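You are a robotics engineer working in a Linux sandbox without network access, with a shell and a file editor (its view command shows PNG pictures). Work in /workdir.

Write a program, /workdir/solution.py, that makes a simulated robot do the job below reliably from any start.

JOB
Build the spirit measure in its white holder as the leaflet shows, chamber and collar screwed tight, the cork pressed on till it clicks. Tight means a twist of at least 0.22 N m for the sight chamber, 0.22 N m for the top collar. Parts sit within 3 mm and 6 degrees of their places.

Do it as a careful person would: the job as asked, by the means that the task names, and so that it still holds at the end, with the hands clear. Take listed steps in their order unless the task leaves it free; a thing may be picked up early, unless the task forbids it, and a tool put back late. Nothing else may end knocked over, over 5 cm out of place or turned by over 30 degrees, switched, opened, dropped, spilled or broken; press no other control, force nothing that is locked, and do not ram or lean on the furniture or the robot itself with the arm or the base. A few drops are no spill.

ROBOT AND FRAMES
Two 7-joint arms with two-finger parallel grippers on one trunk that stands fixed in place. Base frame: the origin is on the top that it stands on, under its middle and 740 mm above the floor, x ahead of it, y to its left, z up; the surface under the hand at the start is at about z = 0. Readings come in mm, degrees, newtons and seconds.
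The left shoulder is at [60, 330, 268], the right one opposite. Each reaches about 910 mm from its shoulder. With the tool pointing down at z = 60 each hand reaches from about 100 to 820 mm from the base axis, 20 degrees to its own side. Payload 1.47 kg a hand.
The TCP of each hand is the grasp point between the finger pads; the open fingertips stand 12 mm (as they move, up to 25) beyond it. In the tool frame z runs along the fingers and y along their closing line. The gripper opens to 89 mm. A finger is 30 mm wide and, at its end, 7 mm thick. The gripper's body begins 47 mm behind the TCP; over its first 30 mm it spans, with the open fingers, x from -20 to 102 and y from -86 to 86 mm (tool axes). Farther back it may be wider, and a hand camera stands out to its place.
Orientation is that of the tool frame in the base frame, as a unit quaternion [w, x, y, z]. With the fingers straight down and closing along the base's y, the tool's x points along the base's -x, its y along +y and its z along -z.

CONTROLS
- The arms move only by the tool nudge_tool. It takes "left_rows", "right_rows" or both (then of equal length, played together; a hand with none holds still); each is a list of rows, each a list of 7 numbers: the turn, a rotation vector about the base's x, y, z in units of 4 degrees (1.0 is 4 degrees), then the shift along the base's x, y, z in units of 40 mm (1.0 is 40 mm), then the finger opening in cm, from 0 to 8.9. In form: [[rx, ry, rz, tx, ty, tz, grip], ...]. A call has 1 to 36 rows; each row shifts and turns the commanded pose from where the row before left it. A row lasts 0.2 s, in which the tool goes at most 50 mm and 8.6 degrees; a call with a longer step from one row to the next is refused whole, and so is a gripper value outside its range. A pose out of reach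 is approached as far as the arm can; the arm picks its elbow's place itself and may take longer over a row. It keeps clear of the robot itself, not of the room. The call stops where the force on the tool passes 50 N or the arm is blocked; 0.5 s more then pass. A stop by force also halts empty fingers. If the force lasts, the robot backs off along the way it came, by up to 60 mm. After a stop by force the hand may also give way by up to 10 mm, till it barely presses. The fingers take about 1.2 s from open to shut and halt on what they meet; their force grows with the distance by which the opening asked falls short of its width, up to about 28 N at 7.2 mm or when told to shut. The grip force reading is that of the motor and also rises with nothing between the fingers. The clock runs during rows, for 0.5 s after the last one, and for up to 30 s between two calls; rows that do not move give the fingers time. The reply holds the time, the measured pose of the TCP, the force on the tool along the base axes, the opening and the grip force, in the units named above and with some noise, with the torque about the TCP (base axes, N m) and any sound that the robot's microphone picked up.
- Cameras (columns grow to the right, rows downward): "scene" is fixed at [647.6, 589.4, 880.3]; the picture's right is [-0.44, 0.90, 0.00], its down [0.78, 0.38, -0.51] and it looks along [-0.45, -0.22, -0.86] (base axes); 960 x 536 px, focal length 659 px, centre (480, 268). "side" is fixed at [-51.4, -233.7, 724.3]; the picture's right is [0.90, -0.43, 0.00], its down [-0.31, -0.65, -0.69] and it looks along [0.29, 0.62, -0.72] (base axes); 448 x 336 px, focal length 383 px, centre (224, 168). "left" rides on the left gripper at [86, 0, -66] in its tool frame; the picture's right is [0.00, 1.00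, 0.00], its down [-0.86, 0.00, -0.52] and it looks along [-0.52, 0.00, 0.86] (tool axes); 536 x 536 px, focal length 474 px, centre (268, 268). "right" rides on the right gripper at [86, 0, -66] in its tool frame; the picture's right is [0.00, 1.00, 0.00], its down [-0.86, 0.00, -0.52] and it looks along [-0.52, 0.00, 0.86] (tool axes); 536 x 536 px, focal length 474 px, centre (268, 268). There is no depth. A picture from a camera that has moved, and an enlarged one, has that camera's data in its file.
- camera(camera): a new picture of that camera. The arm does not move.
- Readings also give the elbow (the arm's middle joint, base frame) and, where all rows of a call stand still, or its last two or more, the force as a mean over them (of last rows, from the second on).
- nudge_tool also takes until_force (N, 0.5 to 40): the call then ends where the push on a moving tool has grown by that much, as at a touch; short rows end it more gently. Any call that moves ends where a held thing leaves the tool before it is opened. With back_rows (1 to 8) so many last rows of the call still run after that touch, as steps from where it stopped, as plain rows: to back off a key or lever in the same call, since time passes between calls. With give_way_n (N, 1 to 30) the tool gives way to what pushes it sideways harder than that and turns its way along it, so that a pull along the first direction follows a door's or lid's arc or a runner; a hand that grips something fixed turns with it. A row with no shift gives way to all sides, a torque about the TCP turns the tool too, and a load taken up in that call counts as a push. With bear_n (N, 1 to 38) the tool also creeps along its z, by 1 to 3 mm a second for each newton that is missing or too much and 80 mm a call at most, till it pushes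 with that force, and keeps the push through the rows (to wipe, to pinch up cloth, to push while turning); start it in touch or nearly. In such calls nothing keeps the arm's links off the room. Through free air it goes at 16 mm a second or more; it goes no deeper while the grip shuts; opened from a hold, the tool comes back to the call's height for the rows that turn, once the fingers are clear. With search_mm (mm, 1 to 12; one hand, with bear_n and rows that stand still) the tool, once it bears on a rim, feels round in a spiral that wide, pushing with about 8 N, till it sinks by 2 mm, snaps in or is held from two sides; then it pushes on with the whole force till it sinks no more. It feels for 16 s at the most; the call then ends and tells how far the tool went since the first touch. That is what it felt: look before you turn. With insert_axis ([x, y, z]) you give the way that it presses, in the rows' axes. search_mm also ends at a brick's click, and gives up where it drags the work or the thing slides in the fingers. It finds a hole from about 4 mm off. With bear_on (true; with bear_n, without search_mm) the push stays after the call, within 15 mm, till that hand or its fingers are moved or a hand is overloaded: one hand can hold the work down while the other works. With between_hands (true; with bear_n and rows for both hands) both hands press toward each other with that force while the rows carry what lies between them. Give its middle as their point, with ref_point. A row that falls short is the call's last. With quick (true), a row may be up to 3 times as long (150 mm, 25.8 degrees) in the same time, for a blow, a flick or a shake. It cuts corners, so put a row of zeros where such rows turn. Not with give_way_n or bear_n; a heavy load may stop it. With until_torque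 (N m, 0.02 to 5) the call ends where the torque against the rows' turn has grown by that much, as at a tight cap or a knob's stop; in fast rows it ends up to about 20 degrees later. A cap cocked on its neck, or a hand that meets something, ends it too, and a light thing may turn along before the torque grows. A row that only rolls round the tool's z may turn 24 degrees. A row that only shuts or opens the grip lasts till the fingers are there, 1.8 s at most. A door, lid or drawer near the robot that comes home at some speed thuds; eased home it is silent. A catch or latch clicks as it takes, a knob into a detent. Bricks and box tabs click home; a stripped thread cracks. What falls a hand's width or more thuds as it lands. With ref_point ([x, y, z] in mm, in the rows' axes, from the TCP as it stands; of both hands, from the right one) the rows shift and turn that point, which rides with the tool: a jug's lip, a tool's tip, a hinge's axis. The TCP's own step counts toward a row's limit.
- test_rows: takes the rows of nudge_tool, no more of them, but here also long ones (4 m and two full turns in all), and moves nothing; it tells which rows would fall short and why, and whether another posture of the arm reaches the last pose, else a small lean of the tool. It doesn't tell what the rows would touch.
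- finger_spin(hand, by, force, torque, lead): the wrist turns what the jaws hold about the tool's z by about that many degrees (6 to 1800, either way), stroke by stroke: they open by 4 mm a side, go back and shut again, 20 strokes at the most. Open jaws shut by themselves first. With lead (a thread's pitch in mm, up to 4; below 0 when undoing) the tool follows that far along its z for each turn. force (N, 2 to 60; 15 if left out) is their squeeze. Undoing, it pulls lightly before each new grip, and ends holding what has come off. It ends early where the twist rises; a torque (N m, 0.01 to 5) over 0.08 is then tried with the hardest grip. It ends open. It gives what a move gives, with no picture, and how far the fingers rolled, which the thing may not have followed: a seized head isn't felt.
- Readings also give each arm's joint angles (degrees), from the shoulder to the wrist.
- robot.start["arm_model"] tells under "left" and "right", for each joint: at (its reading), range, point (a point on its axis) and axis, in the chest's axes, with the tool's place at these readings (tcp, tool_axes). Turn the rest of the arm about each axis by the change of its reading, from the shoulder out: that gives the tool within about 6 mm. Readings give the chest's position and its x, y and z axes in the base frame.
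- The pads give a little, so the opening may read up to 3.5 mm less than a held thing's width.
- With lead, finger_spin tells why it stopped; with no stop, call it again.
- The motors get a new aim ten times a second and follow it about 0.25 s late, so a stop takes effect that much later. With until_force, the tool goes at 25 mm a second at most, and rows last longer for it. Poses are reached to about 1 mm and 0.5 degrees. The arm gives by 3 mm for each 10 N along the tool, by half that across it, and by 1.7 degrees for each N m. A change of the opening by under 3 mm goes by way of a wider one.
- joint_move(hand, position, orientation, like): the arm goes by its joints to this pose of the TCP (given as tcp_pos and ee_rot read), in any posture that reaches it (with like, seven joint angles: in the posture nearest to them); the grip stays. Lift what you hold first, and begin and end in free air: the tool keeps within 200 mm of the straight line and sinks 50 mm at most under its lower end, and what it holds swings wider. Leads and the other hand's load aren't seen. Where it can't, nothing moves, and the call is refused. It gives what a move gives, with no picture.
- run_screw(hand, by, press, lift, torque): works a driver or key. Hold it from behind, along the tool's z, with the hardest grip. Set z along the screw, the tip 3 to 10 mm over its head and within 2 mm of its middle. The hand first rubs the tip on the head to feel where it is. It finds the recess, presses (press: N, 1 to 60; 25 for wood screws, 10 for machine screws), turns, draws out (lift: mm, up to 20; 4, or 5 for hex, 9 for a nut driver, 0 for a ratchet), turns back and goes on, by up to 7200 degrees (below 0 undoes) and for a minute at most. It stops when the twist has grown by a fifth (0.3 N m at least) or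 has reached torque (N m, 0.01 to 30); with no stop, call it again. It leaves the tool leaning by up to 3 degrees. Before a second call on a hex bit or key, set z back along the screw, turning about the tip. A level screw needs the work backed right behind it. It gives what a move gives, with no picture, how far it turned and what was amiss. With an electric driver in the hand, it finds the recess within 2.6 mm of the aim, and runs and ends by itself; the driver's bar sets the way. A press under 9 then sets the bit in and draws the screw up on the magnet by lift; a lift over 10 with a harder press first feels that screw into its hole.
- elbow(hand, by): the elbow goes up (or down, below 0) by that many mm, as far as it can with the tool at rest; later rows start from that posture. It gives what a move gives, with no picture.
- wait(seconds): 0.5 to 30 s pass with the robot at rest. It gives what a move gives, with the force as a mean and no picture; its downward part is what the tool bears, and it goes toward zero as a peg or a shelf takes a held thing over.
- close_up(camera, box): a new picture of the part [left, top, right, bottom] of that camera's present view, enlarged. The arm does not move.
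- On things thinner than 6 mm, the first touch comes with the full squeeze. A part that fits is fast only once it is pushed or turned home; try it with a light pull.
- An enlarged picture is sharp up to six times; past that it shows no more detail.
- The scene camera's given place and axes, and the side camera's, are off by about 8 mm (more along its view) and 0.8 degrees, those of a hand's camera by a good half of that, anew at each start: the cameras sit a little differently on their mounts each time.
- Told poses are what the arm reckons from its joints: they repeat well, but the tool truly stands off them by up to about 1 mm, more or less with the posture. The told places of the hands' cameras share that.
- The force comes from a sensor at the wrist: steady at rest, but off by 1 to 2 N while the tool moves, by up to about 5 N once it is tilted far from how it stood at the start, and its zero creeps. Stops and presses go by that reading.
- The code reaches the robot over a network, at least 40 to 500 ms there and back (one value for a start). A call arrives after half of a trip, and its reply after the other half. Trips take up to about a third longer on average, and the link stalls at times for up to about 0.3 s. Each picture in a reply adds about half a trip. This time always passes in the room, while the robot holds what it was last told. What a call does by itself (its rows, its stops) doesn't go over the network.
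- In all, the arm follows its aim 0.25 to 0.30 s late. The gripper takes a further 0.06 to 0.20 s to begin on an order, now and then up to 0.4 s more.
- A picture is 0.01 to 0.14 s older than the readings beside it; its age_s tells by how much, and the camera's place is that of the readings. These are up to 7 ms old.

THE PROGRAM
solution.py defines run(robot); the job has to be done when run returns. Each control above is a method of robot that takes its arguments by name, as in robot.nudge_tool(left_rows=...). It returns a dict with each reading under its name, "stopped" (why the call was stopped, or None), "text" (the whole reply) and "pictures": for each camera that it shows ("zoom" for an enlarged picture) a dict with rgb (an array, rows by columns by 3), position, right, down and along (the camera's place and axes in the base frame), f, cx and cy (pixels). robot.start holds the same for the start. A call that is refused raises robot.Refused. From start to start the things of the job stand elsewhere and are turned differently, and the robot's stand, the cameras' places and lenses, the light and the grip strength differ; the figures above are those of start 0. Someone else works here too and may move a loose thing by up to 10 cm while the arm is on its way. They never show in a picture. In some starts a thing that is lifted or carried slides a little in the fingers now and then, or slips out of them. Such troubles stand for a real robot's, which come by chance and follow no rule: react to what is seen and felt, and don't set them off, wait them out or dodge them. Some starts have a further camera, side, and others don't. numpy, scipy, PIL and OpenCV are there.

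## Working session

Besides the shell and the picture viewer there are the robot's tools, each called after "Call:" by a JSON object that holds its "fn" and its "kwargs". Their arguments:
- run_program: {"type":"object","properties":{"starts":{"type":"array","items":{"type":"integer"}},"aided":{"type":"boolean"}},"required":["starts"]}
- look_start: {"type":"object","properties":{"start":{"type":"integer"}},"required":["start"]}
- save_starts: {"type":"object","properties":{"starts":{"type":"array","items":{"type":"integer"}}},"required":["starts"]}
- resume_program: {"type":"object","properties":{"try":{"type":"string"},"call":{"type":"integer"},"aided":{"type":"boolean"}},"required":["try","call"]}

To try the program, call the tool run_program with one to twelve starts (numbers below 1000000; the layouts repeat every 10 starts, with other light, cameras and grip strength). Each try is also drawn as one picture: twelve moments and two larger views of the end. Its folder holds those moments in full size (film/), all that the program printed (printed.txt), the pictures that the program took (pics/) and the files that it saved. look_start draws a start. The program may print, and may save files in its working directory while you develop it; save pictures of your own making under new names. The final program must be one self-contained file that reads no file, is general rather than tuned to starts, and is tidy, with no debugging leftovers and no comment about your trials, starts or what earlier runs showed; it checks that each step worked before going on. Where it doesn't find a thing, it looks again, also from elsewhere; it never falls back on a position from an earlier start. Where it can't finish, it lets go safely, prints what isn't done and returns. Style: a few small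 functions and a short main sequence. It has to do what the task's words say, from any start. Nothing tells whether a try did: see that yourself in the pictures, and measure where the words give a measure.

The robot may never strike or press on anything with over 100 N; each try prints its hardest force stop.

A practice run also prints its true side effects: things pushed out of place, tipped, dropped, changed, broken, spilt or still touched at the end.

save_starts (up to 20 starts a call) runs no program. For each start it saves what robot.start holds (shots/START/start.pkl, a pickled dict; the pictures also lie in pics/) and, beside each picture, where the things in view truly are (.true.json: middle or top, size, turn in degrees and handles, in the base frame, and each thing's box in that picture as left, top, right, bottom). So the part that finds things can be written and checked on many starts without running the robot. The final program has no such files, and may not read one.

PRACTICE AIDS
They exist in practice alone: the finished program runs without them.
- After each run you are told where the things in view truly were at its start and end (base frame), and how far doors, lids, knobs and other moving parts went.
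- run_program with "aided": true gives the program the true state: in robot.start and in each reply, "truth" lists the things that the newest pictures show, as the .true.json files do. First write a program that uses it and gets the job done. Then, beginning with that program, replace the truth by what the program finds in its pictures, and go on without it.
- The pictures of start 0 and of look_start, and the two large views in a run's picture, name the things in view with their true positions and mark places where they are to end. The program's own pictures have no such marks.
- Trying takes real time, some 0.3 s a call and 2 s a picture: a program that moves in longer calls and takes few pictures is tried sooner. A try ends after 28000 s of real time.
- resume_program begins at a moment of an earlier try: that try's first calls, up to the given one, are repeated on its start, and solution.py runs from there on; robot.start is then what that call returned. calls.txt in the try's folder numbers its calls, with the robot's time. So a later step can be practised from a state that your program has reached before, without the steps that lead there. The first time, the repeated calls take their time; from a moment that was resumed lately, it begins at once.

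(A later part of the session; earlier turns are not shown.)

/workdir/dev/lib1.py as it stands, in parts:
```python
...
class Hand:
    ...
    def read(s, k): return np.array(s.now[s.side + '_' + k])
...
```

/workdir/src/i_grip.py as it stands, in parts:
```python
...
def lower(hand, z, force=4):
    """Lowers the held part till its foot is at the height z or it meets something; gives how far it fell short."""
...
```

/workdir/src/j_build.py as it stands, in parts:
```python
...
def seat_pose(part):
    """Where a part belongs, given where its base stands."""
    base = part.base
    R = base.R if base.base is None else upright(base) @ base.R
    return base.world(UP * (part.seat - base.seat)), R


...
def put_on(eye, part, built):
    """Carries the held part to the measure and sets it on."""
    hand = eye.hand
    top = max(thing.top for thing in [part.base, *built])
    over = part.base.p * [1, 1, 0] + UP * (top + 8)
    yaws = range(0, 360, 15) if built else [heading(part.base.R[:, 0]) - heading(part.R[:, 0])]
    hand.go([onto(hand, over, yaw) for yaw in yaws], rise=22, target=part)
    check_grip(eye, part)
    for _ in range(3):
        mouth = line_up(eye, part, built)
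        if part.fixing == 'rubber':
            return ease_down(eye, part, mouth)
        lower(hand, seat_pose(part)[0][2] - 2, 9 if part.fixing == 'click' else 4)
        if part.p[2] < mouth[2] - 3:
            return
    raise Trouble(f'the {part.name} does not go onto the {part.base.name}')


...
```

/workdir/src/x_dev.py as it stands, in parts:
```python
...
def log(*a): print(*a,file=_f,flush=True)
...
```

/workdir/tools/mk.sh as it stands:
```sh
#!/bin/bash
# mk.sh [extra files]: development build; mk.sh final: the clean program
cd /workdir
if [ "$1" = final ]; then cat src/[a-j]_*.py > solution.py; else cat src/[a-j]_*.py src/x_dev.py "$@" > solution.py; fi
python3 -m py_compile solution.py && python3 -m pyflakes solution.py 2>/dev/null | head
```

```bash
cd /workdir && python3 - <<'E'
import re
p='src/j_build.py'; s=open(p).read()
s=s.replace("""        lower(hand, seat_pose(part)[0][2] - 2, 9 if part.fixing == 'click' else 4)
        if part.p[2] < mouth[2] - 3:
            return""","""        lower(hand, part.seat - 2, 9 if part.fixing == 'click' else 4)
        if part.p[2] < (mouth[2] - 1.5 if part.fixing == 'thread' else part.seat + 5):
            return""")
open(p,'w').write(s)
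E
tools/mk.sh
cat > tools/sum.sh <<'E'
#!/bin/bash
# sum.sh run_dir: key events
for d in "$@"; do echo "== $d"; 
grep -aE "TROUBLE|REFUSED|^PRESS|^LET_GO|^LOCATE|^SET_DOWN|^END|Traceback|Error|MOUNT| OFF " $d/log.txt | cut -c1-170
grep -aE "FIT" $d/log.txt | awk '{for(i=1;i<=NF;i++) if($i ~ /^m=/){m=substr($i,3); if(m+0<0.47) print}}' | cut -c1-170
grep -aE "^    #" $d/log.txt | grep -aE "thud|crack|blocked|left the tool|passed|50 N" | cut -c1-200
cat $d/printed.txt | cut -c1-200
done
E
chmod +x tools/sum.sh; tools/sum.sh runs/020_start0
```

```text
== runs/020_start0
LOCATE holder call 2 t=4 real=2
  MOUNT [   -9.  -403. -1093.     8.     3.   -16.]
SET_DOWN  call 97 t=171 real=120
SET_DOWN  call 216 t=337 real=244
SET_DOWN  call 287 t=509 real=384
SET_DOWN  call 364 t=702 real=563
END t=757 real=610 calls=400
  FIT sight_base valve body v81 m=0.44 p=[304.5 350.7   7.2] d=[0.8 0.5 1.1] lean=0.3 yaw=1 ERR=[-0.2  1.6 -8.7] tilt=0
t=757 real=610 calls=400
```

Call:
{"fn": "run_program", "kwargs": {"starts": [1,2,3,4], "aided": true}}

```text
start 1: the program ran to its end; ended at 928 s after 434 calls; force stops 0; side effects: none; picture: runs/021_start1/film.png
truly, at the start (base frame, mm): valve body middle [99.0, 578.0, 30.0], turned -36.0 degrees; valve spring middle [357.0, 609.0, 13.0], turned -84.0 degrees; plunger middle [362.0, 548.0, 25.0], turned 141.0 degrees; chamber seal middle [214.0, 677.0, 21.0], turned 0.0 degrees; chamber seal middle [214.0, 597.0, 21.0], turned 0.0 degrees; size ring middle [192.0, 466.0, 6.0], turned 9.0 degrees; sight chamber middle [308.0, 305.0, 34.0], turned -45.0 degrees; top collar middle [228.0, 280.0, 27.0], turned 27.0 degrees; bottle cork middle [336.0, 214.0, 13.0], turned -36.0 degrees; shaker leaflet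 middle [559.0, -130.0, 133.0], turned -90.0 degrees; shaker mat middle [255.0, 85.0, 3.0], turned -90.0 degrees; drying board middle [254.0, 637.0, 16.0], turned -90.0 degrees; small shaker middle [250.0, -103.0, 68.0], turned -90.0 degrees; linen organiser middle [152.0, 960.0, 18.0], turned -180.0 degrees; divider middle [380.0, 795.0, 34.0], turned 180.0 degrees; measure leaflet middle [522.0, 441.0, 133.0], turned -94.0 degrees
truly, at the end (base frame, mm): valve body middle [312.0, 450.0, 36.0], turned -90.0 degrees; valve spring middle [306.0, 450.0, 65.0], turned -100.0 degrees; plunger middle [306.0, 450.0, 83.0], turned 125.0 degrees; chamber seal middle [305.0, 450.0, 105.0], turned -34.0 degrees; chamber seal middle [307.0, 450.0, 49.0], turned -27.0 degrees; size ring middle [306.0, 450.0, 134.0], turned 10.0 degrees; sight chamber middle [306.0, 450.0, 86.0], turned -27.0 degrees; top collar middle [306.0, 450.0, 135.0], turned 15.0 degrees; bottle cork middle [306.0, 450.0, 153.0], turned 9.0 degrees; measure leaflet middle [522.0, 441.0, 133.0], turned -94.0 degrees; drying board middle [254.0, 637.0, 16.0], turned -90.0 degrees; grip block middle [335.0, -330.0, 61.0], turned -90.0 degrees; mixing ball middle [335.0, -408.0, 26.0], turned 0.0 degrees; divider middle [380.0, 795.0, 34.0], turned 180.0 degrees; shaker tray middle [285.0, -330.0, 7.0], turned -90.0 degrees
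Setback: the top collar cannot be taken from above
t=928 real=816 calls=434

start 2: the program ran to its end; ended at 783 s after 434 calls; force stops 0; side effects: none; picture: runs/021_start2/film.png
truly, at the start (base frame, mm): valve body middle [369.0, 421.0, 30.0], turned 53.0 degrees; valve spring middle [417.0, 565.0, 13.0], turned 12.0 degrees; plunger middle [209.0, 464.0, 25.0], turned 100.0 degrees; chamber seal middle [235.0, 632.0, 21.0], turned -1.0 degrees; chamber seal middle [234.0, 552.0, 21.0], turned -1.0 degrees; size ring middle [151.0, 455.0, 6.0], turned 135.0 degrees; sight chamber middle [395.0, 173.0, 34.0], turned 94.0 degrees; top collar middle [252.0, 317.0, 27.0], turned 144.0 degrees; bottle cork middle [232.0, 257.0, 13.0], turned -166.0 degrees; shaker leaflet middle [559.0, -180.0, 133.0], turned -90.0 degrees; shaker mat middle [255.0, 35.0, 3.0], turned -90.0 degrees; small shaker middle [250.0, -153.0, 68.0], turned -90.0 degrees; measure leaflet middle [572.0, 340.0, 133.0], turned -87.0 degrees; linen organiser middle [152.0, 910.0, 18.0], turned -180.0 degrees; drying board middle [274.0, 591.0, 16.0], turned -91.0 degrees; neck seal middle [335.0, -302.0, 9.0], turned 0.0 degrees
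truly, at the end (base frame, mm): valve body middle [312.0, 400.0, 36.0], turned -89.0 degrees; valve spring middle [306.0, 400.0, 65.0], turned 1.0 degrees; plunger middle [306.0, 400.0, 83.0], turned 71.0 degrees; chamber seal middle [305.0, 399.0, 49.0], turned -45.0 degrees; chamber seal middle [305.0, 400.0, 105.0], turned -14.0 degrees; size ring middle [306.0, 400.0, 134.0], turned 135.0 degrees; sight chamber middle [305.0, 400.0, 86.0], turned 130.0 degrees; top collar middle [305.0, 400.0, 135.0], turned 132.0 degrees; bottle cork middle [305.0, 400.0, 153.0], turned -84.0 degrees; measure leaflet middle [572.0, 340.0, 133.0], turned -87.0 degrees; drying board middle [274.0, 591.0, 16.0], turned -91.0 degrees; grip block middle [335.0, -380.0, 61.0], turned -90.0 degrees; mixing ball middle [335.0, -458.0, 26.0], turned 0.0 degrees; shaker tray middle [285.0, -380.0, 7.0], turned -90.0 degrees; divider middle [380.0, 745.0, 34.0], turned 180.0 degrees; neck seal middle [335.0, -302.0, 9.0], turned 0.0 degrees
Setback: the cork is no longer where it was
t=783 real=681 calls=434

start 3: the program ran to its end; ended at 1424 s after 745 calls; force stops 0; side effects: none; picture: runs/021_start3/film.png
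truly, at the start (base frame, mm): valve body middle [371.0, 240.0, 30.0], turned -103.0 degrees; valve spring middle [232.0, 281.0, 13.0], turned 61.0 degrees; plunger middle [366.0, 477.0, 25.0], turned 156.0 degrees; chamber seal middle [222.0, 433.0, 21.0], turned 1.0 degrees; chamber seal middle [224.0, 353.0, 21.0], turned 1.0 degrees; size ring middle [159.0, 109.0, 6.0], turned -174.0 degrees; sight chamber middle [176.0, -11.0, 34.0], turned -133.0 degrees; top collar middle [37.0, 179.0, 27.0], turned -21.0 degrees; bottle cork middle [223.0, 229.0, 13.0], turned -46.0 degrees; measure leaflet middle [578.0, 154.0, 133.0], turned -96.0 degrees; divider middle [380.0, 545.0, 34.0], turned 180.0 degrees; divider rest middle [380.0, 545.0, 10.0], turned 180.0 degrees; straw cup middle [513.0, 550.0, 35.0], turned 0.0 degrees; drying board middle [263.0, 393.0, 16.0], turned -89.0 degrees; shaker mat middle [255.0, -165.0, 3.0], turned -90.0 degrees; green polishing cloth middle [649.0, 617.0, 14.0], its own corners [[731.0, 545.0, 5.0], [714.0, 698.0, 2.0], [568.0, 692.0, 1.0], [579.0, 538.0, 1.0]], 37% lying open
truly, at the end (base frame, mm): valve body middle [312.0, 201.0, 36.0], turned -90.0 degrees; valve spring middle [306.0, 201.0, 65.0], turned 44.0 degrees; plunger middle [308.0, 201.0, 83.0], turned 111.0 degrees; chamber seal middle [308.0, 202.0, 62.0], turned -61.0 degrees; chamber seal middle [309.0, 202.0, 69.0], turned -23.0 degrees; size ring middle [159.0, 109.0, 6.0], turned -174.0 degrees; sight chamber middle [176.0, -11.0, 34.0], turned -133.0 degrees; top collar middle [37.0, 179.0, 27.0], turned -21.0 degrees; bottle cork middle [223.0, 229.0, 13.0], turned -46.0 degrees; grip block middle [335.0, -580.0, 61.0], turned -90.0 degrees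; shaker mat middle [255.0, -165.0, 3.0], turned -90.0 degrees; drying board middle [263.0, 393.0, 16.0], turned -89.0 degrees; neck seal middle [335.0, -502.0, 9.0], turned 0.0 degrees; small shaker middle [250.0, -353.0, 68.0], turned -90.0 degrees; mixing ball middle [335.0, -658.0, 26.0], turned 0.0 degrees; shaker tray middle [285.0, -580.0, 7.0], turned -90.0 degrees
Setback: the lower seal is no longer where it was
Setback: the lower seal is not seen in the fingers
Setback: the lower seal is no longer where it was
Setback: the lower seal is not seen in the fingers
Setback: the lower seal is not seen in the fingers
Setback: the lower seal is not seen in the fingers
Setback: the lower seal is not seen in the fingers
Setback: the lower seal was not found
Not done: lower seal, sight chamber, upper seal, top collar, size ring, cork
t=1424 real=1157 calls=745

start 4: the program ran to its end; ended at 731 s after 439 calls; force stops 0; side effects: none; picture: runs/021_start4/film.png
truly, at the start (base frame, mm): valve body middle [94.0, 223.0, 30.0], turned 82.0 degrees; valve spring middle [225.0, 561.0, 13.0], turned -162.0 degrees; plunger middle [364.0, 549.0, 25.0], turned -43.0 degrees; chamber seal middle [306.0, 497.0, 21.0], turned 8.0 degrees; chamber seal middle [318.0, 418.0, 21.0], turned 8.0 degrees; size ring middle [425.0, 280.0, 6.0], turned 66.0 degrees; sight chamber middle [368.0, 191.0, 34.0], turned 141.0 degrees; top collar middle [249.0, 122.0, 27.0], turned 150.0 degrees; bottle cork middle [208.0, 301.0, 13.0], turned -6.0 degrees; linen organiser middle [152.0, 810.0, 18.0], turned -180.0 degrees; shaker mat middle [255.0, -65.0, 3.0], turned -90.0 degrees; divider middle [380.0, 645.0, 34.0], turned 180.0 degrees; divider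 rest middle [380.0, 645.0, 10.0], turned 180.0 degrees; measure leaflet middle [593.0, 321.0, 133.0], turned -91.0 degrees
truly, at the end (base frame, mm): valve body middle [10.0, 232.0, 30.0], turned 86.0 degrees; valve spring middle [225.0, 561.0, 13.0], turned -162.0 degrees; plunger middle [364.0, 549.0, 25.0], turned -43.0 degrees; chamber seal middle [306.0, 497.0, 21.0], turned 8.0 degrees; chamber seal middle [318.0, 418.0, 21.0], turned 8.0 degrees; size ring middle [425.0, 280.0, 6.0], turned 66.0 degrees; sight chamber middle [368.0, 191.0, 34.0], turned 141.0 degrees; top collar middle [249.0, 122.0, 27.0], turned 150.0 degrees; bottle cork middle [208.0, 301.0, 13.0], turned -6.0 degrees; grip block middle [335.0, -480.0, 61.0], turned -90.0 degrees; mixing ball middle [335.0, -558.0, 26.0], turned 0.0 degrees; shaker tray middle [285.0, -480.0, 7.0], turned -90.0 degrees; neck seal middle [335.0, -402.0, 9.0], turned 0.0 degrees; shaker mat middle [255.0, -65.0, 3.0], turned -90.0 degrees; small shaker middle [250.0, -253.0, 68.0], turned -90.0 degrees
Setback: the valve body is no longer where it was
Setback: the arm cannot get there
Setback: the arm cannot get there
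Setback: the arm cannot get there
Setback: the arm cannot get there
Setback: the arm cannot get there
Setback: the arm cannot get there
Setback: the arm cannot get there
Not done: valve body, spring, plunger, lower seal, sight chamber, upper seal, top collar, size ring, cork
t=731 real=581 calls=439
```

```bash
cd /workdir && tools/sum.sh runs/021_start1 runs/021_start2 runs/021_start4; grep -a SEARCH runs/021_start4/log.txt | head -12 | cut -c1-200
```

```text
== runs/021_start1
LOCATE holder call 3 t=6 real=3
  MOUNT [-219.  177.  293.  -32.  -31.   16.]
SET_DOWN  call 240 t=524 real=406
SET_DOWN  call 259 t=557 real=431
SET_DOWN  call 279 t=590 real=455
  TROUBLE in add: the top collar cannot be taken from above
LET_GO  call 288 t=606 real=465
LOCATE holder call 289 t=608 real=466
SET_DOWN  call 335 t=690 real=522
SET_DOWN  call 380 t=838 real=678
END t=928 real=816 calls=434
  FIT check_grip lower seal v48 m=0.26 p=[302.5 451.5  53.5] d=[-0.1  0.1 -0.2] lean=5.0 yaw=166 ERR=[-3.2  1.4  7.5] tilt=0
  FIT check_grip lower seal v49 m=0.42 p=[306.1 450.2  46.4] d=[ 0.  0. -0.] lean=0.5 yaw=165 ERR=[0.1 0.2 0.4] tilt=0
Setback: the top collar cannot be taken from above
t=928 real=816 calls=434
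== runs/021_start2
LOCATE holder call 3 t=6 real=3
  MOUNT [ 81. 426. 246. -11.   3. -18.]
SET_DOWN  call 158 t=259 real=210
SET_DOWN  call 278 t=502 real=416
SET_DOWN  call 324 t=636 real=544
  TROUBLE in pick: the cork is no longer where it was
  TROUBLE in add: the cork is no longer where it was
LET_GO  call 361 t=686 real=585
LOCATE holder call 362 t=688 real=586
SET_DOWN  call 403 t=742 real=631
END t=783 real=681 calls=434
  FIT inspect[0.29,0.25,0.25,0.24,0.23,0.25,0.22,0.24,0.22,0.29] spring v21 m=0.29 p=[369.3 412.9   6.4] d=[ 5.8  0.3 -0.2] lean=90.9 yaw=88 ERR=[ -60.7 -151.7   -6.9] ti
  FIT inspect[0.19,0.19,0.21,0.18,0.16,0.18,0.21] spring v25 m=0.21 p=[280.9 426.   12.2] d=[-3.7 -4.5  5.7] lean=100.2 yaw=11 ERR=[-134.8 -126.3   -3.1] tilt=0
  FIT inspect[0.2,0.2,0.17,0.22,0.16,0.19,0.2] spring v27 m=0.20 p=[321.9 451.5   3.5] d=[-1.7 22.7 -3.1] lean=80.2 yaw=-162 ERR=[ -96.2 -126.3   -7.3] tilt=0
  FIT pick spring v35 m=0.46 p=[417.1 563.7  -1.3] d=[ 0.1 -0.6 -1.3] lean=0.0 yaw=179 ERR=[ 0.1 -1.3 -1.3] tilt=0
  FIT check_grip spring v40 m=0.46 p=[306.4 398.2  75.3] d=[-0.2 -0.1 -0.1] lean=5.4 yaw=-175 ERR=[-0.5 -1.7  0.2] tilt=1
  FIT check_grip upper seal v74 m=0.46 p=[304.2 398.9 113.6] d=[-0.  0. -0.] lean=4.4 yaw=-180 ERR=[-0.6 -0.2 -1.4] tilt=8
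  FIT pick cork v96 m=0.13 p=[235.2 257.6  -0. ] d=[ 2.6  1.  -0. ] lean=0.0 yaw=-0 ERR=[100.2  10.6  -0. ] tilt=0
  FIT inspect[0.08,0.08] cork v97 m=0.08 p=[235.6 257.6   0.5] d=[ 0.3 -0.   0.5] lean=2.3 yaw=-0 ERR=[100.2  10.2   0.5] tilt=0
Setback: the cork is no longer where it was
t=783 real=681 calls=434
== runs/021_start4
LOCATE holder call 2 t=4 real=2
  MOUNT [  72. -335.   56.   42.   -4.   29.]
  TROUBLE in pick: the valve body is no longer where it was
  TROUBLE in add: the valve body is no longer where it was
LET_GO  call 104 t=185 real=141
LOCATE holder call 105 t=187 real=142
  TROUBLE in pick: the arm cannot get there
  TROUBLE in add: the arm cannot get there
LET_GO  call 154 t=282 real=225
LOCATE holder call 155 t=284 real=226
    REFUSED joint_move [ 98. -40.  22. 164.   7.  88.  81.] it found no way there; nothing moved
  TROUBLE in pick: the arm cannot get there
  TROUBLE in add: the arm cannot get there
LET_GO  call 203 t=358 real=284
LOCATE holder call 204 t=360 real=284
    REFUSED joint_move [ 98. -40.  23. 164.   7.  88.  81.] it found no way there; nothing moved
  TROUBLE in pick: the arm cannot get there
  TROUBLE in add: the arm cannot get there
LET_GO  call 248 t=430 real=340
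LOCATE holder call 249 t=431 real=341
    REFUSED joint_move [ 98. -40.  23. 164.   7.  88.  81.] it found no way there; nothing moved
  TROUBLE in pick: the arm cannot get there
  TROUBLE in add: the arm cannot get there
LET_GO  call 296 t=506 real=406
LOCATE holder call 297 t=508 real=407
    REFUSED joint_move [ 98. -40.  23. 164.   7.  88.  81.] it found no way there; nothing moved
  TROUBLE in pick: the arm cannot get there
  TROUBLE in add: the arm cannot get there
LET_GO  call 346 t=584 real=468
LOCATE holder call 347 t=585 real=468
    REFUSED joint_move [ 98. -40.  23. 164.   7.  88.  81.] it found no way there; nothing moved
  TROUBLE in pick: the arm cannot get there
  TROUBLE in add: the arm cannot get there
LET_GO  call 394 t=660 real=526
LOCATE holder call 395 t=661 real=526
    REFUSED joint_move [ 98. -40.  23. 164.   7.  88.  81.] it found no way there; nothing moved
  TROUBLE in pick: the arm cannot get there
  TROUBLE in add: the arm cannot get there
LET_GO  call 437 t=727 real=579
END t=731 real=581 calls=439
  FIT inspect[0.12,0.1,0.12] cork v13 m=0.12 p=[303.8 480.1  11.8] d=[-0.2  2.4 -1.3] lean=95.1 yaw=89 ERR=[ 94.2 166.2  -2.4] tilt=0
  FIT inspect[0.19,0.17,0.17,0.2] cork v15 m=0.20 p=[407.5 435.9  -0.2] d=[ 3.6  3.8 -0.2] lean=7.0 yaw=-0 ERR=[198.5 133.6  -0.3] tilt=0
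  FIT inspect[0.16,0.22,0.18,0.25] cork v17 m=0.25 p=[269.6 515.3   9.5] d=[ -8.4 -12.4  -3.5] lean=89.2 yaw=-10 ERR=[ 74.5 216.4  -3.3] tilt=0
  FIT pick valve body v29 m=0.06 p=[101.  222.7  -0.1] d=[-0.7  0.4 -0.1] lean=0.0 yaw=173 ERR=[84.6 -8.5 -0.1] tilt=0
  FIT inspect[0.05,0.05,0.04,0.05,0.05] valve body v32 m=0.05 p=[101.  226.5   1.6] d=[0.  3.8 1.7] lean=0.7 yaw=83 ERR=[91.9  0.5  1.7] tilt=0
  FIT inspect[0.28,0.2,0.22,0.28,0.11,0.12,0.11,0.11,0.13,0.13,0.15,0.12,0.28] valve body v34 m=0.28 p=[369.  190.6   5. ] d=[ 3.2 -0.8  5. ] lean=0.7 yaw=84 ERR=[359.4 -
  FIT inspect[0.15,0.1,0.15,0.11,0.18,0.14,0.17,0.13,0.43,0.41,0.4,0.41,0.43] valve body v36 m=0.43 p=[346.2 300.7  18.6] d=[ 78.5   0.6 -13.2] lean=88.0 yaw=-50 ERR=[306
  FIT inspect[0.17,0.13,0.15,0.13,0.15,0.15,0.16,0.13,0.13,0.11,0.13,0.11,0.17] valve body v38 m=0.17 p=[307.2 352.3   1.1] d=[-0.8  3.   1.1] lean=1.7 yaw=90 ERR=[297.8 
  FIT inspect[0.18,0.18,0.17,0.16,0.15,0.13,0.14,0.13,0.16,0.21,0.18,0.17,0.21] valve body v40 m=0.21 p=[342.  296.4  35.3] d=[18.  42.7  3.5] lean=91.7 yaw=39 ERR=[302.2
  FIT inspect[0.23,0.16,0.21,0.18,0.21] valve body v42 m=0.21 p=[349.4 301.6  16.7] d=[ 3.2  0.9 -1.3] lean=82.6 yaw=-6 ERR=[310.5  69.6  -3.1] tilt=0
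Setback: the valve body is no longer where it was
Setback: the arm cannot get there
Setback: the arm cannot get there
Setback: the arm cannot get there
Setback: the arm cannot get there
Setback: the arm cannot get there
Setback: the arm cannot get there
Setback: the arm cannot get there
Not done: valve body, spring, plunger, lower seal, sight chamber, upper seal, top collar, size ring, cork
t=731 real=581 calls=439
  SEARCH holder [(0.35, 308, 296, 0), (0.23, 308, 276, 0), (0.21, 312, 318, 0), (0.2, 56, 322, 0)]
  SEARCH lower seal [(0.56, 308, 498, 0), (0.56, 318, 418, 0), (0.05, 312, 460, 0), (0.05, 286, 514, 0)]
  SEARCH upper seal [(0.56, 318, 418, 0), (0.05, 312, 460, 0), (0.05, 286, 514, 0), (0.04, 336, 524, 0)]
  SEARCH size ring [(0.31, 426, 276, 0), (0.11, 438, 292, 0), (0.08, 250, 122, 0), (0.03, 368, 190, 0)]
  SEARCH cork [(0.42, 210, 302, 0), (0.25, 304, 466, 95), (0.24, 404, 432, 0), (0.24, 278, 516, 95)]
  SEARCH plunger [(0.44, 366, 550, 0), (0.27, 304, 332, 90), (0.26, 362, 190, 0), (0.26, 332, 294, 0)]
  SEARCH valve body [(0.34, 102, 222, 0), (0.32, 372, 190, 0), (0.23, 306, 298, 90), (0.23, 296, 322, 90)]
  SEARCH top collar [(0.49, 250, 122, 0), (0.19, 208, 888, 100), (0.18, 18, 28, 100), (0.18, -18, 28, 100)]
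  SEARCH sight chamber [(0.42, 370, 190, 0), (0.27, 300, 270, 90), (0.27, 314, 306, 90), (0.27, 314, 286, 90)]
  SEARCH spring [(0.33, 224, 562, 0), (0.3, 104, 190, 90), (0.27, 20, 42, 90), (0.27, 286, 344, 90)]
  SEARCH lower seal [(0.56, 308, 498, 0), (0.56, 320, 418, 0), (0.07, 286, 516, 0), (0.06, 312, 458, 0)]
  SEARCH upper seal [(0.56, 320, 418, 0), (0.07, 286, 516, 0), (0.06, 312, 458, 0), (0.04, 322, 520, 0)]
```

```bash
cd /workdir && awk '/^ADD lower seal/{n++} n>=1' runs/021_start3/log.txt | grep -av "joint \|SEARCH" | head -70 | cut -c1-200
```

```text
ADD lower seal call 177 t=349 real=257
PICK lower seal call 177 t=349 real=257
    #178 352s nudge  p=[305.  200.3 178.8] lean=1 yaw=165 gap=53.9 g=0.0 F=[0.3 0.5 0.2]    
    #182 360s nudge 5 p=[221.4 432.1  52. ] lean=20 yaw=-150 gap=53.9 g=0.0 F=[0.5 0.3 0.6]    
  FIT pick lower seal v48 m=0.74 p=[221.9 432.4  17.4] d=[-0.5 -0.4 -0.6] lean=0.0 yaw=0 ERR=[-0.1 -0.6 -0.6] tilt=0
    #184 362s nudge  p=[220.3 431.9  47.6] lean=20 yaw=-150 gap=53.9 g=0.2 F=[0.6 0.1 0.6]    
    #185 364s nudge 4 p=[218.3 430.8  38.1] lean=20 yaw=-150 gap=53.9 g=0.1 F=[0.4 0.1 0.6]    
    #186 366s nudge  p=[218.8 430.9  38.3] lean=20 yaw=-150 gap=38.5 g=0.3 F=[0.4 0.3 0.7]    
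    #187 368s nudge  p=[218.2 430.8  52.2] lean=20 yaw=-150 gap=38.5 g=0.3 F=[0.4 0.5 0.4]    
    #188 370s nudge  p=[229.  436.8 121.4] lean=20 yaw=-150 gap=38.5 g=0.3 F=[0.2 0.2 0.3]    
  FIT check_grip lower seal v49 m=0.74 p=[232.4 439.4 101. ] d=[0. 0. 0.] lean=0.4 yaw=-150 ERR=[-0.6  0.4 -0. ] tilt=0
SET_DOWN  call 189 t=370 real=270
  FIT check_grip lower seal v50 m=0.75 p=[420.9 414.8  46.6] d=[ 0.  0. -0.] lean=1.5 yaw=-166 ERR=[-0.1 -0.3 -0.4] tilt=2
    #194 378s nudge  p=[408.4 411.2  36.7] lean=21 yaw=-165 gap=38.5 g=0.5 F=[0.3 0.1 0.3]    
    #195 379s nudge 3 p=[408.1 411.2  34.6] lean=21 yaw=-165 gap=38.5 g=0.7 F=[0.2 0.2 0.4]    
    #196 382s nudge 3 p=[408.7 411.3  28.7] lean=20 yaw=-165 gap=38.5 g=0.5 F=[0.  0.3 1.4]  stopped in row 10 (left hand): the force on the tool changed by as much as was asked; the   
    #197 384s nudge  p=[408.8 411.4  28.7] lean=20 yaw=-165 gap=54.3 g=0.0 F=[0.2 0.1 0.6]    
    #198 386s nudge  p=[421.4 415.7 102.3] lean=20 yaw=-165 gap=54.3 g=0.1 F=[0.5 0.  0.2]    
PICK lower seal call 198 t=386 real=281
    #202 394s nudge 5 p=[412.1 411.8  40. ] lean=0 yaw=180 gap=54.3 g=0.1 F=[0.2 0.  0.5]    
  FIT pick lower seal v51 m=0.31 p=[411.7 412.4   5.2] d=[-0.5  0.4 -0.8] lean=0.0 yaw=-166 ERR=[-1.3  0.4  5.2] tilt=0
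  TROUBLE in pick: the lower seal is no longer where it was
  TROUBLE in add: the lower seal is no longer where it was
LET_GO  call 203 t=394 real=286
    #204 396s nudge  p=[412.  412.   80.6] lean=0 yaw=180 gap=54.3 g=0.1 F=[ 0.5  0.2 -0.1]    
LOCATE holder call 204 t=396 real=287
    #205 398s nudge  p=[412.  412.   80.3] lean=0 yaw=180 gap=88.9 g=0.1 F=[0.5 0.  0.3]    
  FIT inspect[0.76,0.76] lower seal v52 m=0.76 p=[412.7 412.1  -0. ] d=[ 1.  -0.3 -5.3] lean=0.7 yaw=-166 ERR=[-0.4  0.1 -0. ] tilt=0
  FIT inspect[0.64,0.64] sight chamber v54 m=0.64 p=[175.4 -11.6   0.2] d=[-0.2  0.6  0.2] lean=0.0 yaw=0 ERR=[-0.6 -0.6  0.2] tilt=0
ADD lower seal call 233 t=455 real=332
PICK lower seal call 233 t=455 real=332
    #234 458s nudge  p=[188.    7.3 146.4] lean=0 yaw=-120 gap=53.9 g=0.0 F=[0.  0.  0.1]    
    #238 468s nudge 5 p=[413.1 412.3  33.9] lean=0 yaw=-30 gap=53.9 g=0.0 F=[0.3 0.1 0.4]    
  FIT pick lower seal v56 m=0.77 p=[413.1 411.6  -0.5] d=[ 0.5 -0.4 -0.5] lean=0.0 yaw=-166 ERR=[ 0.1 -0.4 -0.5] tilt=0
    #240 470s nudge  p=[414.1 411.7  29.9] lean=0 yaw=-30 gap=53.9 g=0.0 F=[ 0.6  0.3 -0.2]    
    #241 471s nudge 4 p=[413.6 411.7  24.5] lean=0 yaw=-30 gap=53.9 g=0.1 F=[0.6 0.  0.3]    
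    #242 473s nudge  p=[413.6 411.6  24.9] lean=0 yaw=-30 gap=38.5 g=0.9 F=[0.6 0.  1.3]    
    #243 475s nudge  p=[413.1 411.6  38.3] lean=0 yaw=-30 gap=38.5 g=1.7 F=[0.4 0.4 0.6]    
    #244 477s nudge  p=[413.4 411.5 108.4] lean=0 yaw=-30 gap=38.5 g=1.2 F=[0.5 0.3 0.4]    
  FIT check_grip lower seal v57 m=0.75 p=[412.3 412.   83.8] d=[ 0. -0.  0.] lean=0.5 yaw=-30 ERR=[-0.7 -0.  -0.2] tilt=0
PUT_ON lower seal call 245 t=477 real=346
  FIT check_grip lower seal v58 m=0.06 p=[304.1 201.9 139.5] d=[0.  0.1 0.1] lean=1.5 yaw=-75 ERR=[-3.  -0.  80.5] tilt=33
  FIT check_grip lower seal v59 m=0.06 p=[303.9 202.1 139.8] d=[-0. -0.  0.] lean=1.6 yaw=-75 ERR=[-3.2  0.2 80.8] tilt=33
  TROUBLE in put_on: the lower seal is not seen in the fingers
  TROUBLE in add: the lower seal is not seen in the fingers
LET_GO  call 248 t=480 real=350
    #249 483s nudge  p=[305.1 200.4 202.1] lean=1 yaw=-75 gap=38.1 g=0.0 F=[0.3 0.4 0.3]    
  FIT check_grip lower seal v60 m=0.05 p=[304.2 202.1 179.9] d=[ 0.1 -0.1 -0.1] lean=1.1 yaw=-75 ERR=[ -2.8   0.2 120.9] tilt=33
  FIT check_grip lower seal v61 m=0.05 p=[305.4 200.5 177.1] d=[0. 0. 0.] lean=10.2 yaw=-75 ERR=[ -1.8  -0.9 118.1] tilt=33
    #251 486s nudge  p=[304.7 200.7 242.1] lean=1 yaw=-75 gap=38.1 g=0.1 F=[0.1 0.  0. ]    
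LOCATE holder call 251 t=486 real=353
    #252 488s nudge  p=[304.7 200.5 242.8] lean=1 yaw=-75 gap=88.4 g=0.0 F=[0.  0.4 0.1]    
  FIT inspect[0.06,0.06] lower seal v62 m=0.06 p=[305.2 200.9 176.6] d=[-0.2  0.4 -0.5] lean=6.7 yaw=-75 ERR=[ -1.8  -0.7 117.6] tilt=33
  FIT inspect[0.6,0.6] lower seal v64 m=0.60 p=[223.6 352.6  18.2] d=[-0.1 -1.1  0.2] lean=0.4 yaw=-0 ERR=[ 0.6 -0.4  0.2] tilt=0
  FIT inspect[0.27,0.27] upper seal v66 m=0.27 p=[224.4 433.   -2.1] d=[-1.4  1.2 -2.1] lean=11.2 yaw=0 ERR=[  1.9  79.8 -20.1] tilt=0
  FIT inspect[0.14,0.15] upper seal v68 m=0.15 p=[201.7 329.4   0.4] d=[-2.1 -4.4  0.4] lean=2.8 yaw=-0 ERR=[-21.3 -23.5 -17.6] tilt=0
  FIT inspect[0.1,0.1] upper seal v70 m=0.10 p=[221.2 386.7  14.6] d=[-0.6  2.9 -3.4] lean=6.3 yaw=0 ERR=[-2.1 33.8 -3.4] tilt=0
  FIT inspect[0.12,0.11] upper seal v72 m=0.11 p=[236.8 330.8   2.1] d=[-0.9 -3.   2.1] lean=5.8 yaw=-0 ERR=[ 13.7 -22.5 -15.9] tilt=0
ADD lower seal call 306 t=588 real=430
PICK lower seal call 306 t=588 real=430
    #307 596s nudge  p=[247.  318.6 117.4] lean=20 yaw=-60 gap=54.3 g=0.0 F=[ 0.5  0.1 -0.1]    
    #311 607s nudge 5 p=[225.3 351.4  51.9] lean=30 yaw=150 gap=54.3 g=0.0 F=[0.9 0.2 0.3]    
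  FIT pick lower seal v74 m=0.66 p=[223.9 352.3  18.2] d=[ 0.3 -0.4  0.2] lean=0.0 yaw=0 ERR=[ 0.9 -0.7  0.2] tilt=0
    #313 609s nudge  p=[225.1 351.2  48.5] lean=30 yaw=150 gap=54.3 g=0.0 F=[ 1.   0.7 -0.1]    
    #314 611s nudge 4 p=[222.4 352.6  39. ] lean=30 yaw=150 gap=54.3 g=0.0 F=[0.8 0.2 0.1]    
    #315 612s nudge  p=[222.8 352.4  39.2] lean=30 yaw=150 gap=37.6 g=0.8 F=[1.  0.3 0.5]    
    #316 614s nudge  p=[223.  352.5  53.1] lean=30 yaw=150 gap=37.6 g=0.2 F=[0.9 0.3 0.1]    
    #317 616s nudge  p=[238.8 343.2 120.9] lean=30 yaw=150 gap=37.6 g=0.8 F=[ 0.8  0.6 -0.3]    
  FIT check_grip lower seal v75 m=0.77 p=[239.5 342.6  99.9] d=[-0.  0. -0.] lean=0.3 yaw=150 ERR=[ 0.5 -0.4 -0.1] tilt=0
SET_DOWN  call 318 t=616 real=448
```

View /workdir/runs/021_start4/film.png

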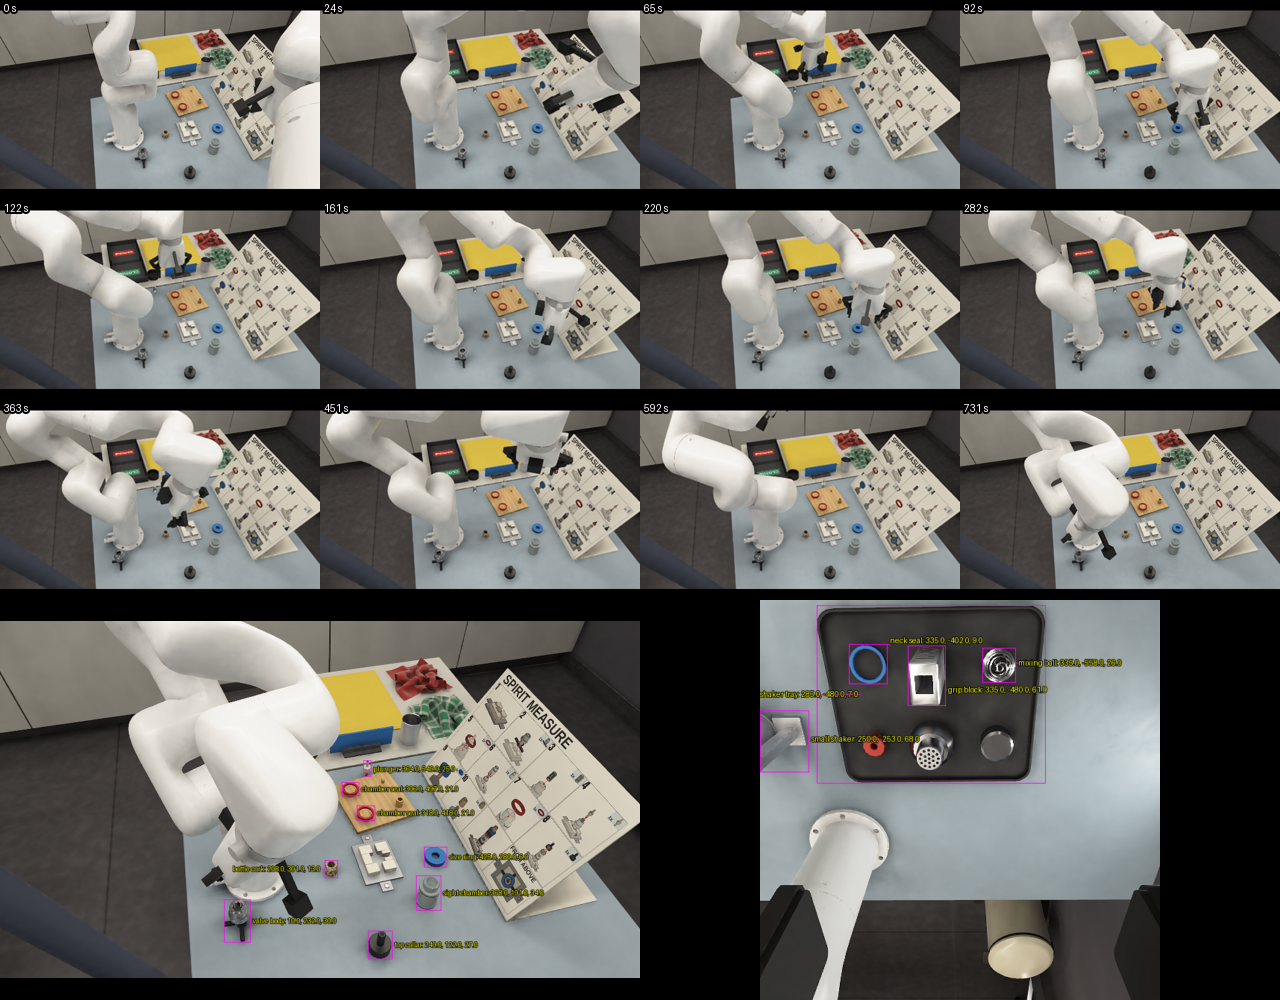

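```bash
cd /workdir && awk '/^ADD top collar/{n++} n==1' runs/021_start1/log.txt | grep -av "SEARCH" | grep -aE "^[A-Z]|FIT pick|nudge 3.*stopped|nudge 4|TROUBLE" | head -40 | cut -c1-170; ls runs/021_start1/chart*; awk '/^ADD valve body/{n++} n==1' runs/021_start4/log.txt | head -12 | cut -c1-200
```

```text
ADD top collar call 229 t=504 real=392
PICK top collar call 229 t=504 real=392
  FIT pick top collar v66 m=0.71 p=[227.6 280.2  -0.4] d=[-0.7 -0.4 -0.4] lean=0.0 yaw=-0 ERR=[-0.4  0.2 -0.4] tilt=0
    #236 518s nudge 4 p=[224.1 280.3  28.1] lean=20 yaw=-180 gap=54.0 g=0.0 F=[-0.8  0.2 -0.1]    
SET_DOWN  call 240 t=524 real=406
    #246 536s nudge 3 p=[108.   85.7  27.9] lean=20 yaw=165 gap=39.6 g=21.9 F=[-0.6  0.2  0.7]  stopped in row 15 (left hand): the force on the tool changed by as much as
PICK top collar call 248 t=539 real=419
  FIT pick top collar v69 m=0.72 p=[111.4  84.4  -0.1] d=[ 0.7 -0.4 -0.1] lean=0.0 yaw=-15 ERR=[ 0.4 -0.6 -0.1] tilt=0
    #255 551s nudge 4 p=[106.8  85.4  28.3] lean=20 yaw=165 gap=54.8 g=0.0 F=[-0.7  0.2 -0.2]    
SET_DOWN  call 259 t=557 real=431
    #266 568s nudge 3 p=[107.   85.7  28.3] lean=20 yaw=165 gap=39.6 g=21.8 F=[-0.9  0.  -0.1]  stopped in row 14 (left hand): the force on the tool changed by as much as
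PICK top collar call 268 t=572 real=443
  FIT pick top collar v72 m=0.72 p=[110.8  84.6  -0.1] d=[ 0.3  0.1 -0.1] lean=0.0 yaw=-15 ERR=[-0.2 -0.4 -0.1] tilt=0
    #275 584s nudge 4 p=[106.7  85.2  28.2] lean=20 yaw=165 gap=54.8 g=0.1 F=[-0.8 -0.2 -0.3]    
SET_DOWN  call 279 t=590 real=455
    #286 602s nudge 3 p=[107.1  85.1  28.6] lean=20 yaw=165 gap=39.6 g=21.1 F=[-0.8  0.1 -0.1]  stopped in row 14 (left hand): the force on the tool changed by as much as
  TROUBLE in add: the top collar cannot be taken from above
LET_GO  call 288 t=606 real=465
LOCATE holder call 289 t=608 real=466
runs/021_start1/chart_324.png
runs/021_start1/chart_82.png
ADD valve body call 97 t=173 real=134
PICK valve body call 97 t=173 real=134
    #98 176s nudge  p=[235.1 543.  125.3] lean=0 yaw=120 gap=43.2 g=0.1 F=[ 0.1 -0.1  0. ]    
    #99 178s joint  p=[286.6 370.8 125.6] lean=10 yaw=114 gap=43.2 g=0.1 F=[0.1 0.  0.4] q=[ -8 -33  -2 163  -2  60 -73]   
    #100 180s joint  p=[218.8 237.9 134.4] lean=20 yaw=108 gap=43.2 g=0.1 F=[0.3 0.  0.2] q=[ 31 -34   1 162  -1  72 -38]   
    #101 181s joint  p=[107.2 201.4 151.4] lean=30 yaw=105 gap=43.2 g=0.1 F=[0.  0.  0.1] q=[ 69 -36   3 161   0  85  -4]   
    #103 185s nudge 5 p=[102.7 218.7  87.7] lean=30 yaw=105 gap=43.2 g=0.1 F=[-0.1 -0.4  0.4]    
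  FIT pick valve body v29 m=0.06 p=[101.  222.7  -0.1] d=[-0.7  0.4 -0.1] lean=0.0 yaw=173 ERR=[84.6 -8.5 -0.1] tilt=0
  TROUBLE in pick: the valve body is no longer where it was
  TROUBLE in add: the valve body is no longer where it was
LET_GO  call 104 t=185 real=141
    #105 187s nudge  p=[105.4 208.2 126.5] lean=30 yaw=105 gap=43.2 g=0.0 F=[ 0.  -0.2  0. ]    
```

```bash
cd /workdir && sed -n '/^SET_DOWN  call 318/,$p' runs/021_start3/log.txt | grep -aE "^(PICK|PUT|SET)|FIT (pick|check)|TROUBLE in (pick|put|set)|gap=3[0-9]" | cut -c1-150 | head -64; grep -a -A6 "^PUT_ON lower seal call 245" runs/021_start3/log.txt | cut -c1-170
```

```text
SET_DOWN  call 318 t=616 real=448
    #319 619s joint  p=[418.8 273.3 107.6] lean=30 yaw=135 gap=37.6 g=0.3 F=[ 0.5  0.3 -0.1] q=[  8  11   9 124 -16  73 -19]   
    #320 621s joint  p=[411.3 281.4  68.9] lean=30 yaw=135 gap=37.6 g=0.7 F=[0.6 0.4 0.4] q=[ 17  14  -1 128 -15  66 -19]   
  FIT check_grip lower seal v76 m=0.73 p=[411.6 280.6  48.1] d=[ 0. -0.  0.] lean=0.1 yaw=135 ERR=[ 0.6 -0.4  0.1] tilt=0
    #323 624s nudge  p=[402.2 289.8  34.9] lean=30 yaw=135 gap=37.6 g=0.8 F=[0.9 0.3 0.4]    
    #324 625s nudge 3 p=[402. 290.  34.] lean=30 yaw=135 gap=37.6 g=0.6 F=[ 0.7  0.2 -0.2]    
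    #325 628s nudge 3 p=[402.1 289.6  29. ] lean=30 yaw=135 gap=37.6 g=0.2 F=[1.2 0.4 0.5]  stopped in row 9 (left hand): the force on the tool change
PICK lower seal call 327 t=632 real=457
  FIT pick lower seal v77 m=0.27 p=[401.5 289.6   5.6] d=[-1.   0.2 -0.4] lean=0.0 yaw=135 ERR=[-0.5 -0.4  5.6] tilt=0
  TROUBLE in pick: the lower seal is no longer where it was
PICK lower seal call 396 t=756 real=539
  FIT pick lower seal v90 m=0.77 p=[402.2 290.2  -0.3] d=[-0.1  0.6 -0.3] lean=0.0 yaw=135 ERR=[ 0.2  0.2 -0.3] tilt=0
    #407 780s nudge  p=[402.1 290.   24.6] lean=0 yaw=90 gap=38.1 g=1.3 F=[1.1 0.4 1.6]    
    #408 782s nudge  p=[402.4 290.7  38.4] lean=0 yaw=90 gap=38.1 g=1.0 F=[0.7 0.5 0.4]    
    #409 784s nudge  p=[401.4 290.4 108.6] lean=0 yaw=90 gap=38.5 g=1.2 F=[ 0.6  0.3 -0.4]    
  FIT check_grip lower seal v91 m=0.73 p=[401.6 290.   80.3] d=[ 0.  0. -0.] lean=0.5 yaw=90 ERR=[0.6 0.  0.3] tilt=0
PUT_ON lower seal call 410 t=784 real=554
    #411 787s joint  p=[304.3 199.6 166.4] lean=1 yaw=75 gap=37.6 g=0.1 F=[ 0.6  0.5 -0.2] q=[ 27 -36   2 159   0  57 -77]   
  FIT check_grip lower seal v92 m=0.09 p=[303.5 198.  138.7] d=[ 0.  0. -0.] lean=4.6 yaw=75 ERR=[-3.6 -4.2 79.6] tilt=33
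  FIT check_grip lower seal v93 m=0.09 p=[303.4 196.6 139.3] d=[ 0.  -0.2  0.1] lean=13.8 yaw=75 ERR=[-3.8 -6.  80.2] tilt=33
  TROUBLE in put_on: the lower seal is not seen in the fingers
    #414 791s nudge  p=[304.3 199.7 206.2] lean=1 yaw=75 gap=37.6 g=0.1 F=[0.7 0.4 0.1]    
  FIT check_grip lower seal v94 m=0.07 p=[303.2 197.3 178.9] d=[-0.  0. -0.] lean=15.1 yaw=75 ERR=[ -4.   -5.4 119.8] tilt=33
  FIT check_grip lower seal v95 m=0.07 p=[302.4 194.8 178.8] d=[-0.2 -0.1 -0.2] lean=24.8 yaw=75 ERR=[ -4.9  -8.5 119.5] tilt=33
    #416 793s nudge  p=[304.1 199.7 246.4] lean=1 yaw=75 gap=37.6 g=0.0 F=[ 0.4  0.3 -0.2]    
PICK lower seal call 481 t=918 real=647
  FIT pick lower seal v110 m=0.54 p=[387.6 268.1   1.3] d=[-0.5 -0.7  1.3] lean=0.0 yaw=-1 ERR=[-0.4 -0.9  1.3] tilt=0
    #492 942s nudge  p=[387.8 267.7  24.7] lean=0 yaw=60 gap=38.5 g=1.3 F=[1.5 0.  0.7]    
    #493 943s nudge  p=[387.5 268.1  38.3] lean=0 yaw=60 gap=38.1 g=0.1 F=[ 0.4  0.1 -0.4]    
    #494 946s nudge  p=[387.2 268.1 108.2] lean=0 yaw=60 gap=38.1 g=0.1 F=[0.9 0.  0.2]    
  FIT check_grip lower seal v111 m=0.06 p=[386.9 266.6  84.7] d=[0.1 0.  0.2] lean=0.3 yaw=60 ERR=[-1.1 -3.5 84.7] tilt=0
  FIT check_grip lower seal v112 m=0.06 p=[386.3 265.7  80.8] d=[ 0.   0.  -0.1] lean=1.7 yaw=60 ERR=[-1.6 -4.3 80.8] tilt=0
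  TROUBLE in pick: the lower seal is not seen in the fingers
    #496 948s nudge  p=[387.5 268.1 148.6] lean=0 yaw=60 gap=38.1 g=0.2 F=[ 0.9  0.5 -0.4]    
  FIT check_grip lower seal v113 m=0.06 p=[386.9 266.8 122.2] d=[ 0.  -0.1 -0.1] lean=0.1 yaw=60 ERR=[80.  64.8 63.2] tilt=33
  FIT check_grip lower seal v114 m=0.06 p=[386.1 266.  120.6] d=[0.1 0.2 0.2] lean=4.0 yaw=60 ERR=[79.  63.8 61.6] tilt=33
    #498 951s nudge  p=[387.7 267.7 188.4] lean=0 yaw=60 gap=38.1 g=0.1 F=[0.6 0.2 0.1]    
PICK lower seal call 554 t=1058 real=799
  FIT pick lower seal v129 m=0.65 p=[388.2 269.7   0.3] d=[-0.1  0.3  0.3] lean=0.0 yaw=-1 ERR=[ 0.2 -0.3  0.3] tilt=0
    #564 1080s nudge  p=[388.  270.2  24.7] lean=0 yaw=-135 gap=38.1 g=1.0 F=[ 0.9 -0.2 -0.1]    
    #565 1082s nudge  p=[388.3 269.8  38.6] lean=0 yaw=-135 gap=38.1 g=1.1 F=[ 0.6  0.2 -0.7]    
    #566 1084s nudge  p=[387.5 270.2 108.3] lean=0 yaw=-135 gap=37.6 g=0.0 F=[ 1.2 -0.1 -0.4]    
  FIT check_grip lower seal v130 m=0.17 p=[388.2 270.9  82. ] d=[ 0.1 -0.  -0. ] lean=3.5 yaw=-135 ERR=[-3.7  5.  82. ] tilt=0
  FIT check_grip lower seal v131 m=0.17 p=[386.1 269.9  81. ] d=[-0.1  0.2 -0. ] lean=9.9 yaw=-135 ERR=[-5.5  4.2 81. ] tilt=0
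  TROUBLE in pick: the lower seal is not seen in the fingers
    #568 1086s nudge  p=[387.3 270.  148.4] lean=0 yaw=-135 gap=37.6 g=0.1 F=[ 0.9  0.  -0.6]    
  FIT check_grip lower seal v132 m=0.21 p=[386.9 269.2 122.5] d=[ 0.  -0.1 -0. ] lean=0.3 yaw=-135 ERR=[79.9 67.2 63.5] tilt=33
  FIT check_grip lower seal v133 m=0.23 p=[388.5 270.9 121.6] d=[0.1 0.1 0. ] lean=15.0 yaw=-135 ERR=[ -4.1   4.4 121.5] tilt=0
    #570 1089s nudge  p=[387.9 269.1 188.7] lean=0 yaw=-135 gap=37.6 g=0.2 F=[ 0.4 -0.4 -0.9]    
PICK lower seal call 626 t=1194 real=959
  FIT pick lower seal v146 m=0.54 p=[392.5 265.    1.1] d=[ 0.  -1.1  1.1] lean=0.0 yaw=0 ERR=[ 0.5 -1.   1.1] tilt=0
    #634 1214s nudge  p=[392.6 264.9  24.6] lean=0 yaw=90 gap=38.5 g=0.8 F=[ 0.4 -0.5 -0.6]    
    #635 1216s nudge  p=[392.4 264.9  38.3] lean=0 yaw=90 gap=38.5 g=0.7 F=[ 0.6 -0.3 -0.5]    
    #636 1218s nudge  p=[392.3 264.7 108.9] lean=0 yaw=90 gap=38.5 g=1.1 F=[ 0.4 -0.4 -0.7]    
  FIT check_grip lower seal v147 m=0.73 p=[392.3 265.1  84.4] d=[-0.  0. -0.] lean=0.6 yaw=90 ERR=[ 0.3 -0.8  0.4] tilt=0
PUT_ON lower seal call 637 t=1218 real=987
    #638 1221s joint  p=[303.9 199.2 162.4] lean=1 yaw=75 gap=38.5 g=0.7 F=[ 0.5 -0.2 -0.5] q=[ 27 -35   2 160   0  56 -77]   
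  FIT check_grip lower seal v148 m=0.75 p=[304.  199.6 138.2] d=[-0.  0. -0.] lean=0.1 yaw=75 ERR=[-0.  -0.4  0.2] tilt=1
    #641 1227s nudge 4 p=[303.8 199.1  98.1] lean=1 yaw=75 gap=38.5 g=0.8 F=[ 0.7 -0.5 -0.8]    
  FIT check_grip lower seal v149 m=0.63 p=[303.9 199.4  74. ] d=[-0. -0.  0.] lean=0.1 yaw=75 ERR=[-0.1 -0.6  0. ] tilt=1
    #643 1229s nudge 4 p=[304.2 198.8  94.4] lean=1 yaw=75 gap=38.5 g=0.8 F=[ 0.3 -0.3  0.4]    
    #644 1232s nudge  p=[304.5 198.8  86.8] lean=1 yaw=75 gap=38.5 g=1.0 F=[ 0.7 -0.5  0.3]    
  FIT check_grip lower seal v151 m=0.19 p=[305.  199.2  61.9] d=[ 0.1 -0.  -0.3] lean=1.4 yaw=75 ERR=[-2.9 -2.8  2.9] tilt=34
  FIT check_grip lower seal v152 m=0.21 p=[303.7 197.   63.2] d=[ 0.  -0.1  0.2] lean=16.4 yaw=75 ERR=[-4.  -4.1  4.1] tilt=34
PUT_ON lower seal call 245 t=477 real=346
    #246 480s joint  p=[304.8 200.6 162.8] lean=1 yaw=-75 gap=38.1 g=0.0 F=[0.6 0.3 0.1] q=[ 29 -36  -1 160   0  55 133]   
  FIT check_grip lower seal v58 m=0.06 p=[304.1 201.9 139.5] d=[0.  0.1 0.1] lean=1.5 yaw=-75 ERR=[-3.  -0.  80.5] tilt=33
  FIT check_grip lower seal v59 m=0.06 p=[303.9 202.1 139.8] d=[-0. -0.  0.] lean=1.6 yaw=-75 ERR=[-3.2  0.2 80.8] tilt=33
  TROUBLE in put_on: the lower seal is not seen in the fingers
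  TROUBLE in add: the lower seal is not seen in the fingers
LET_GO  call 248 t=480 real=350
```

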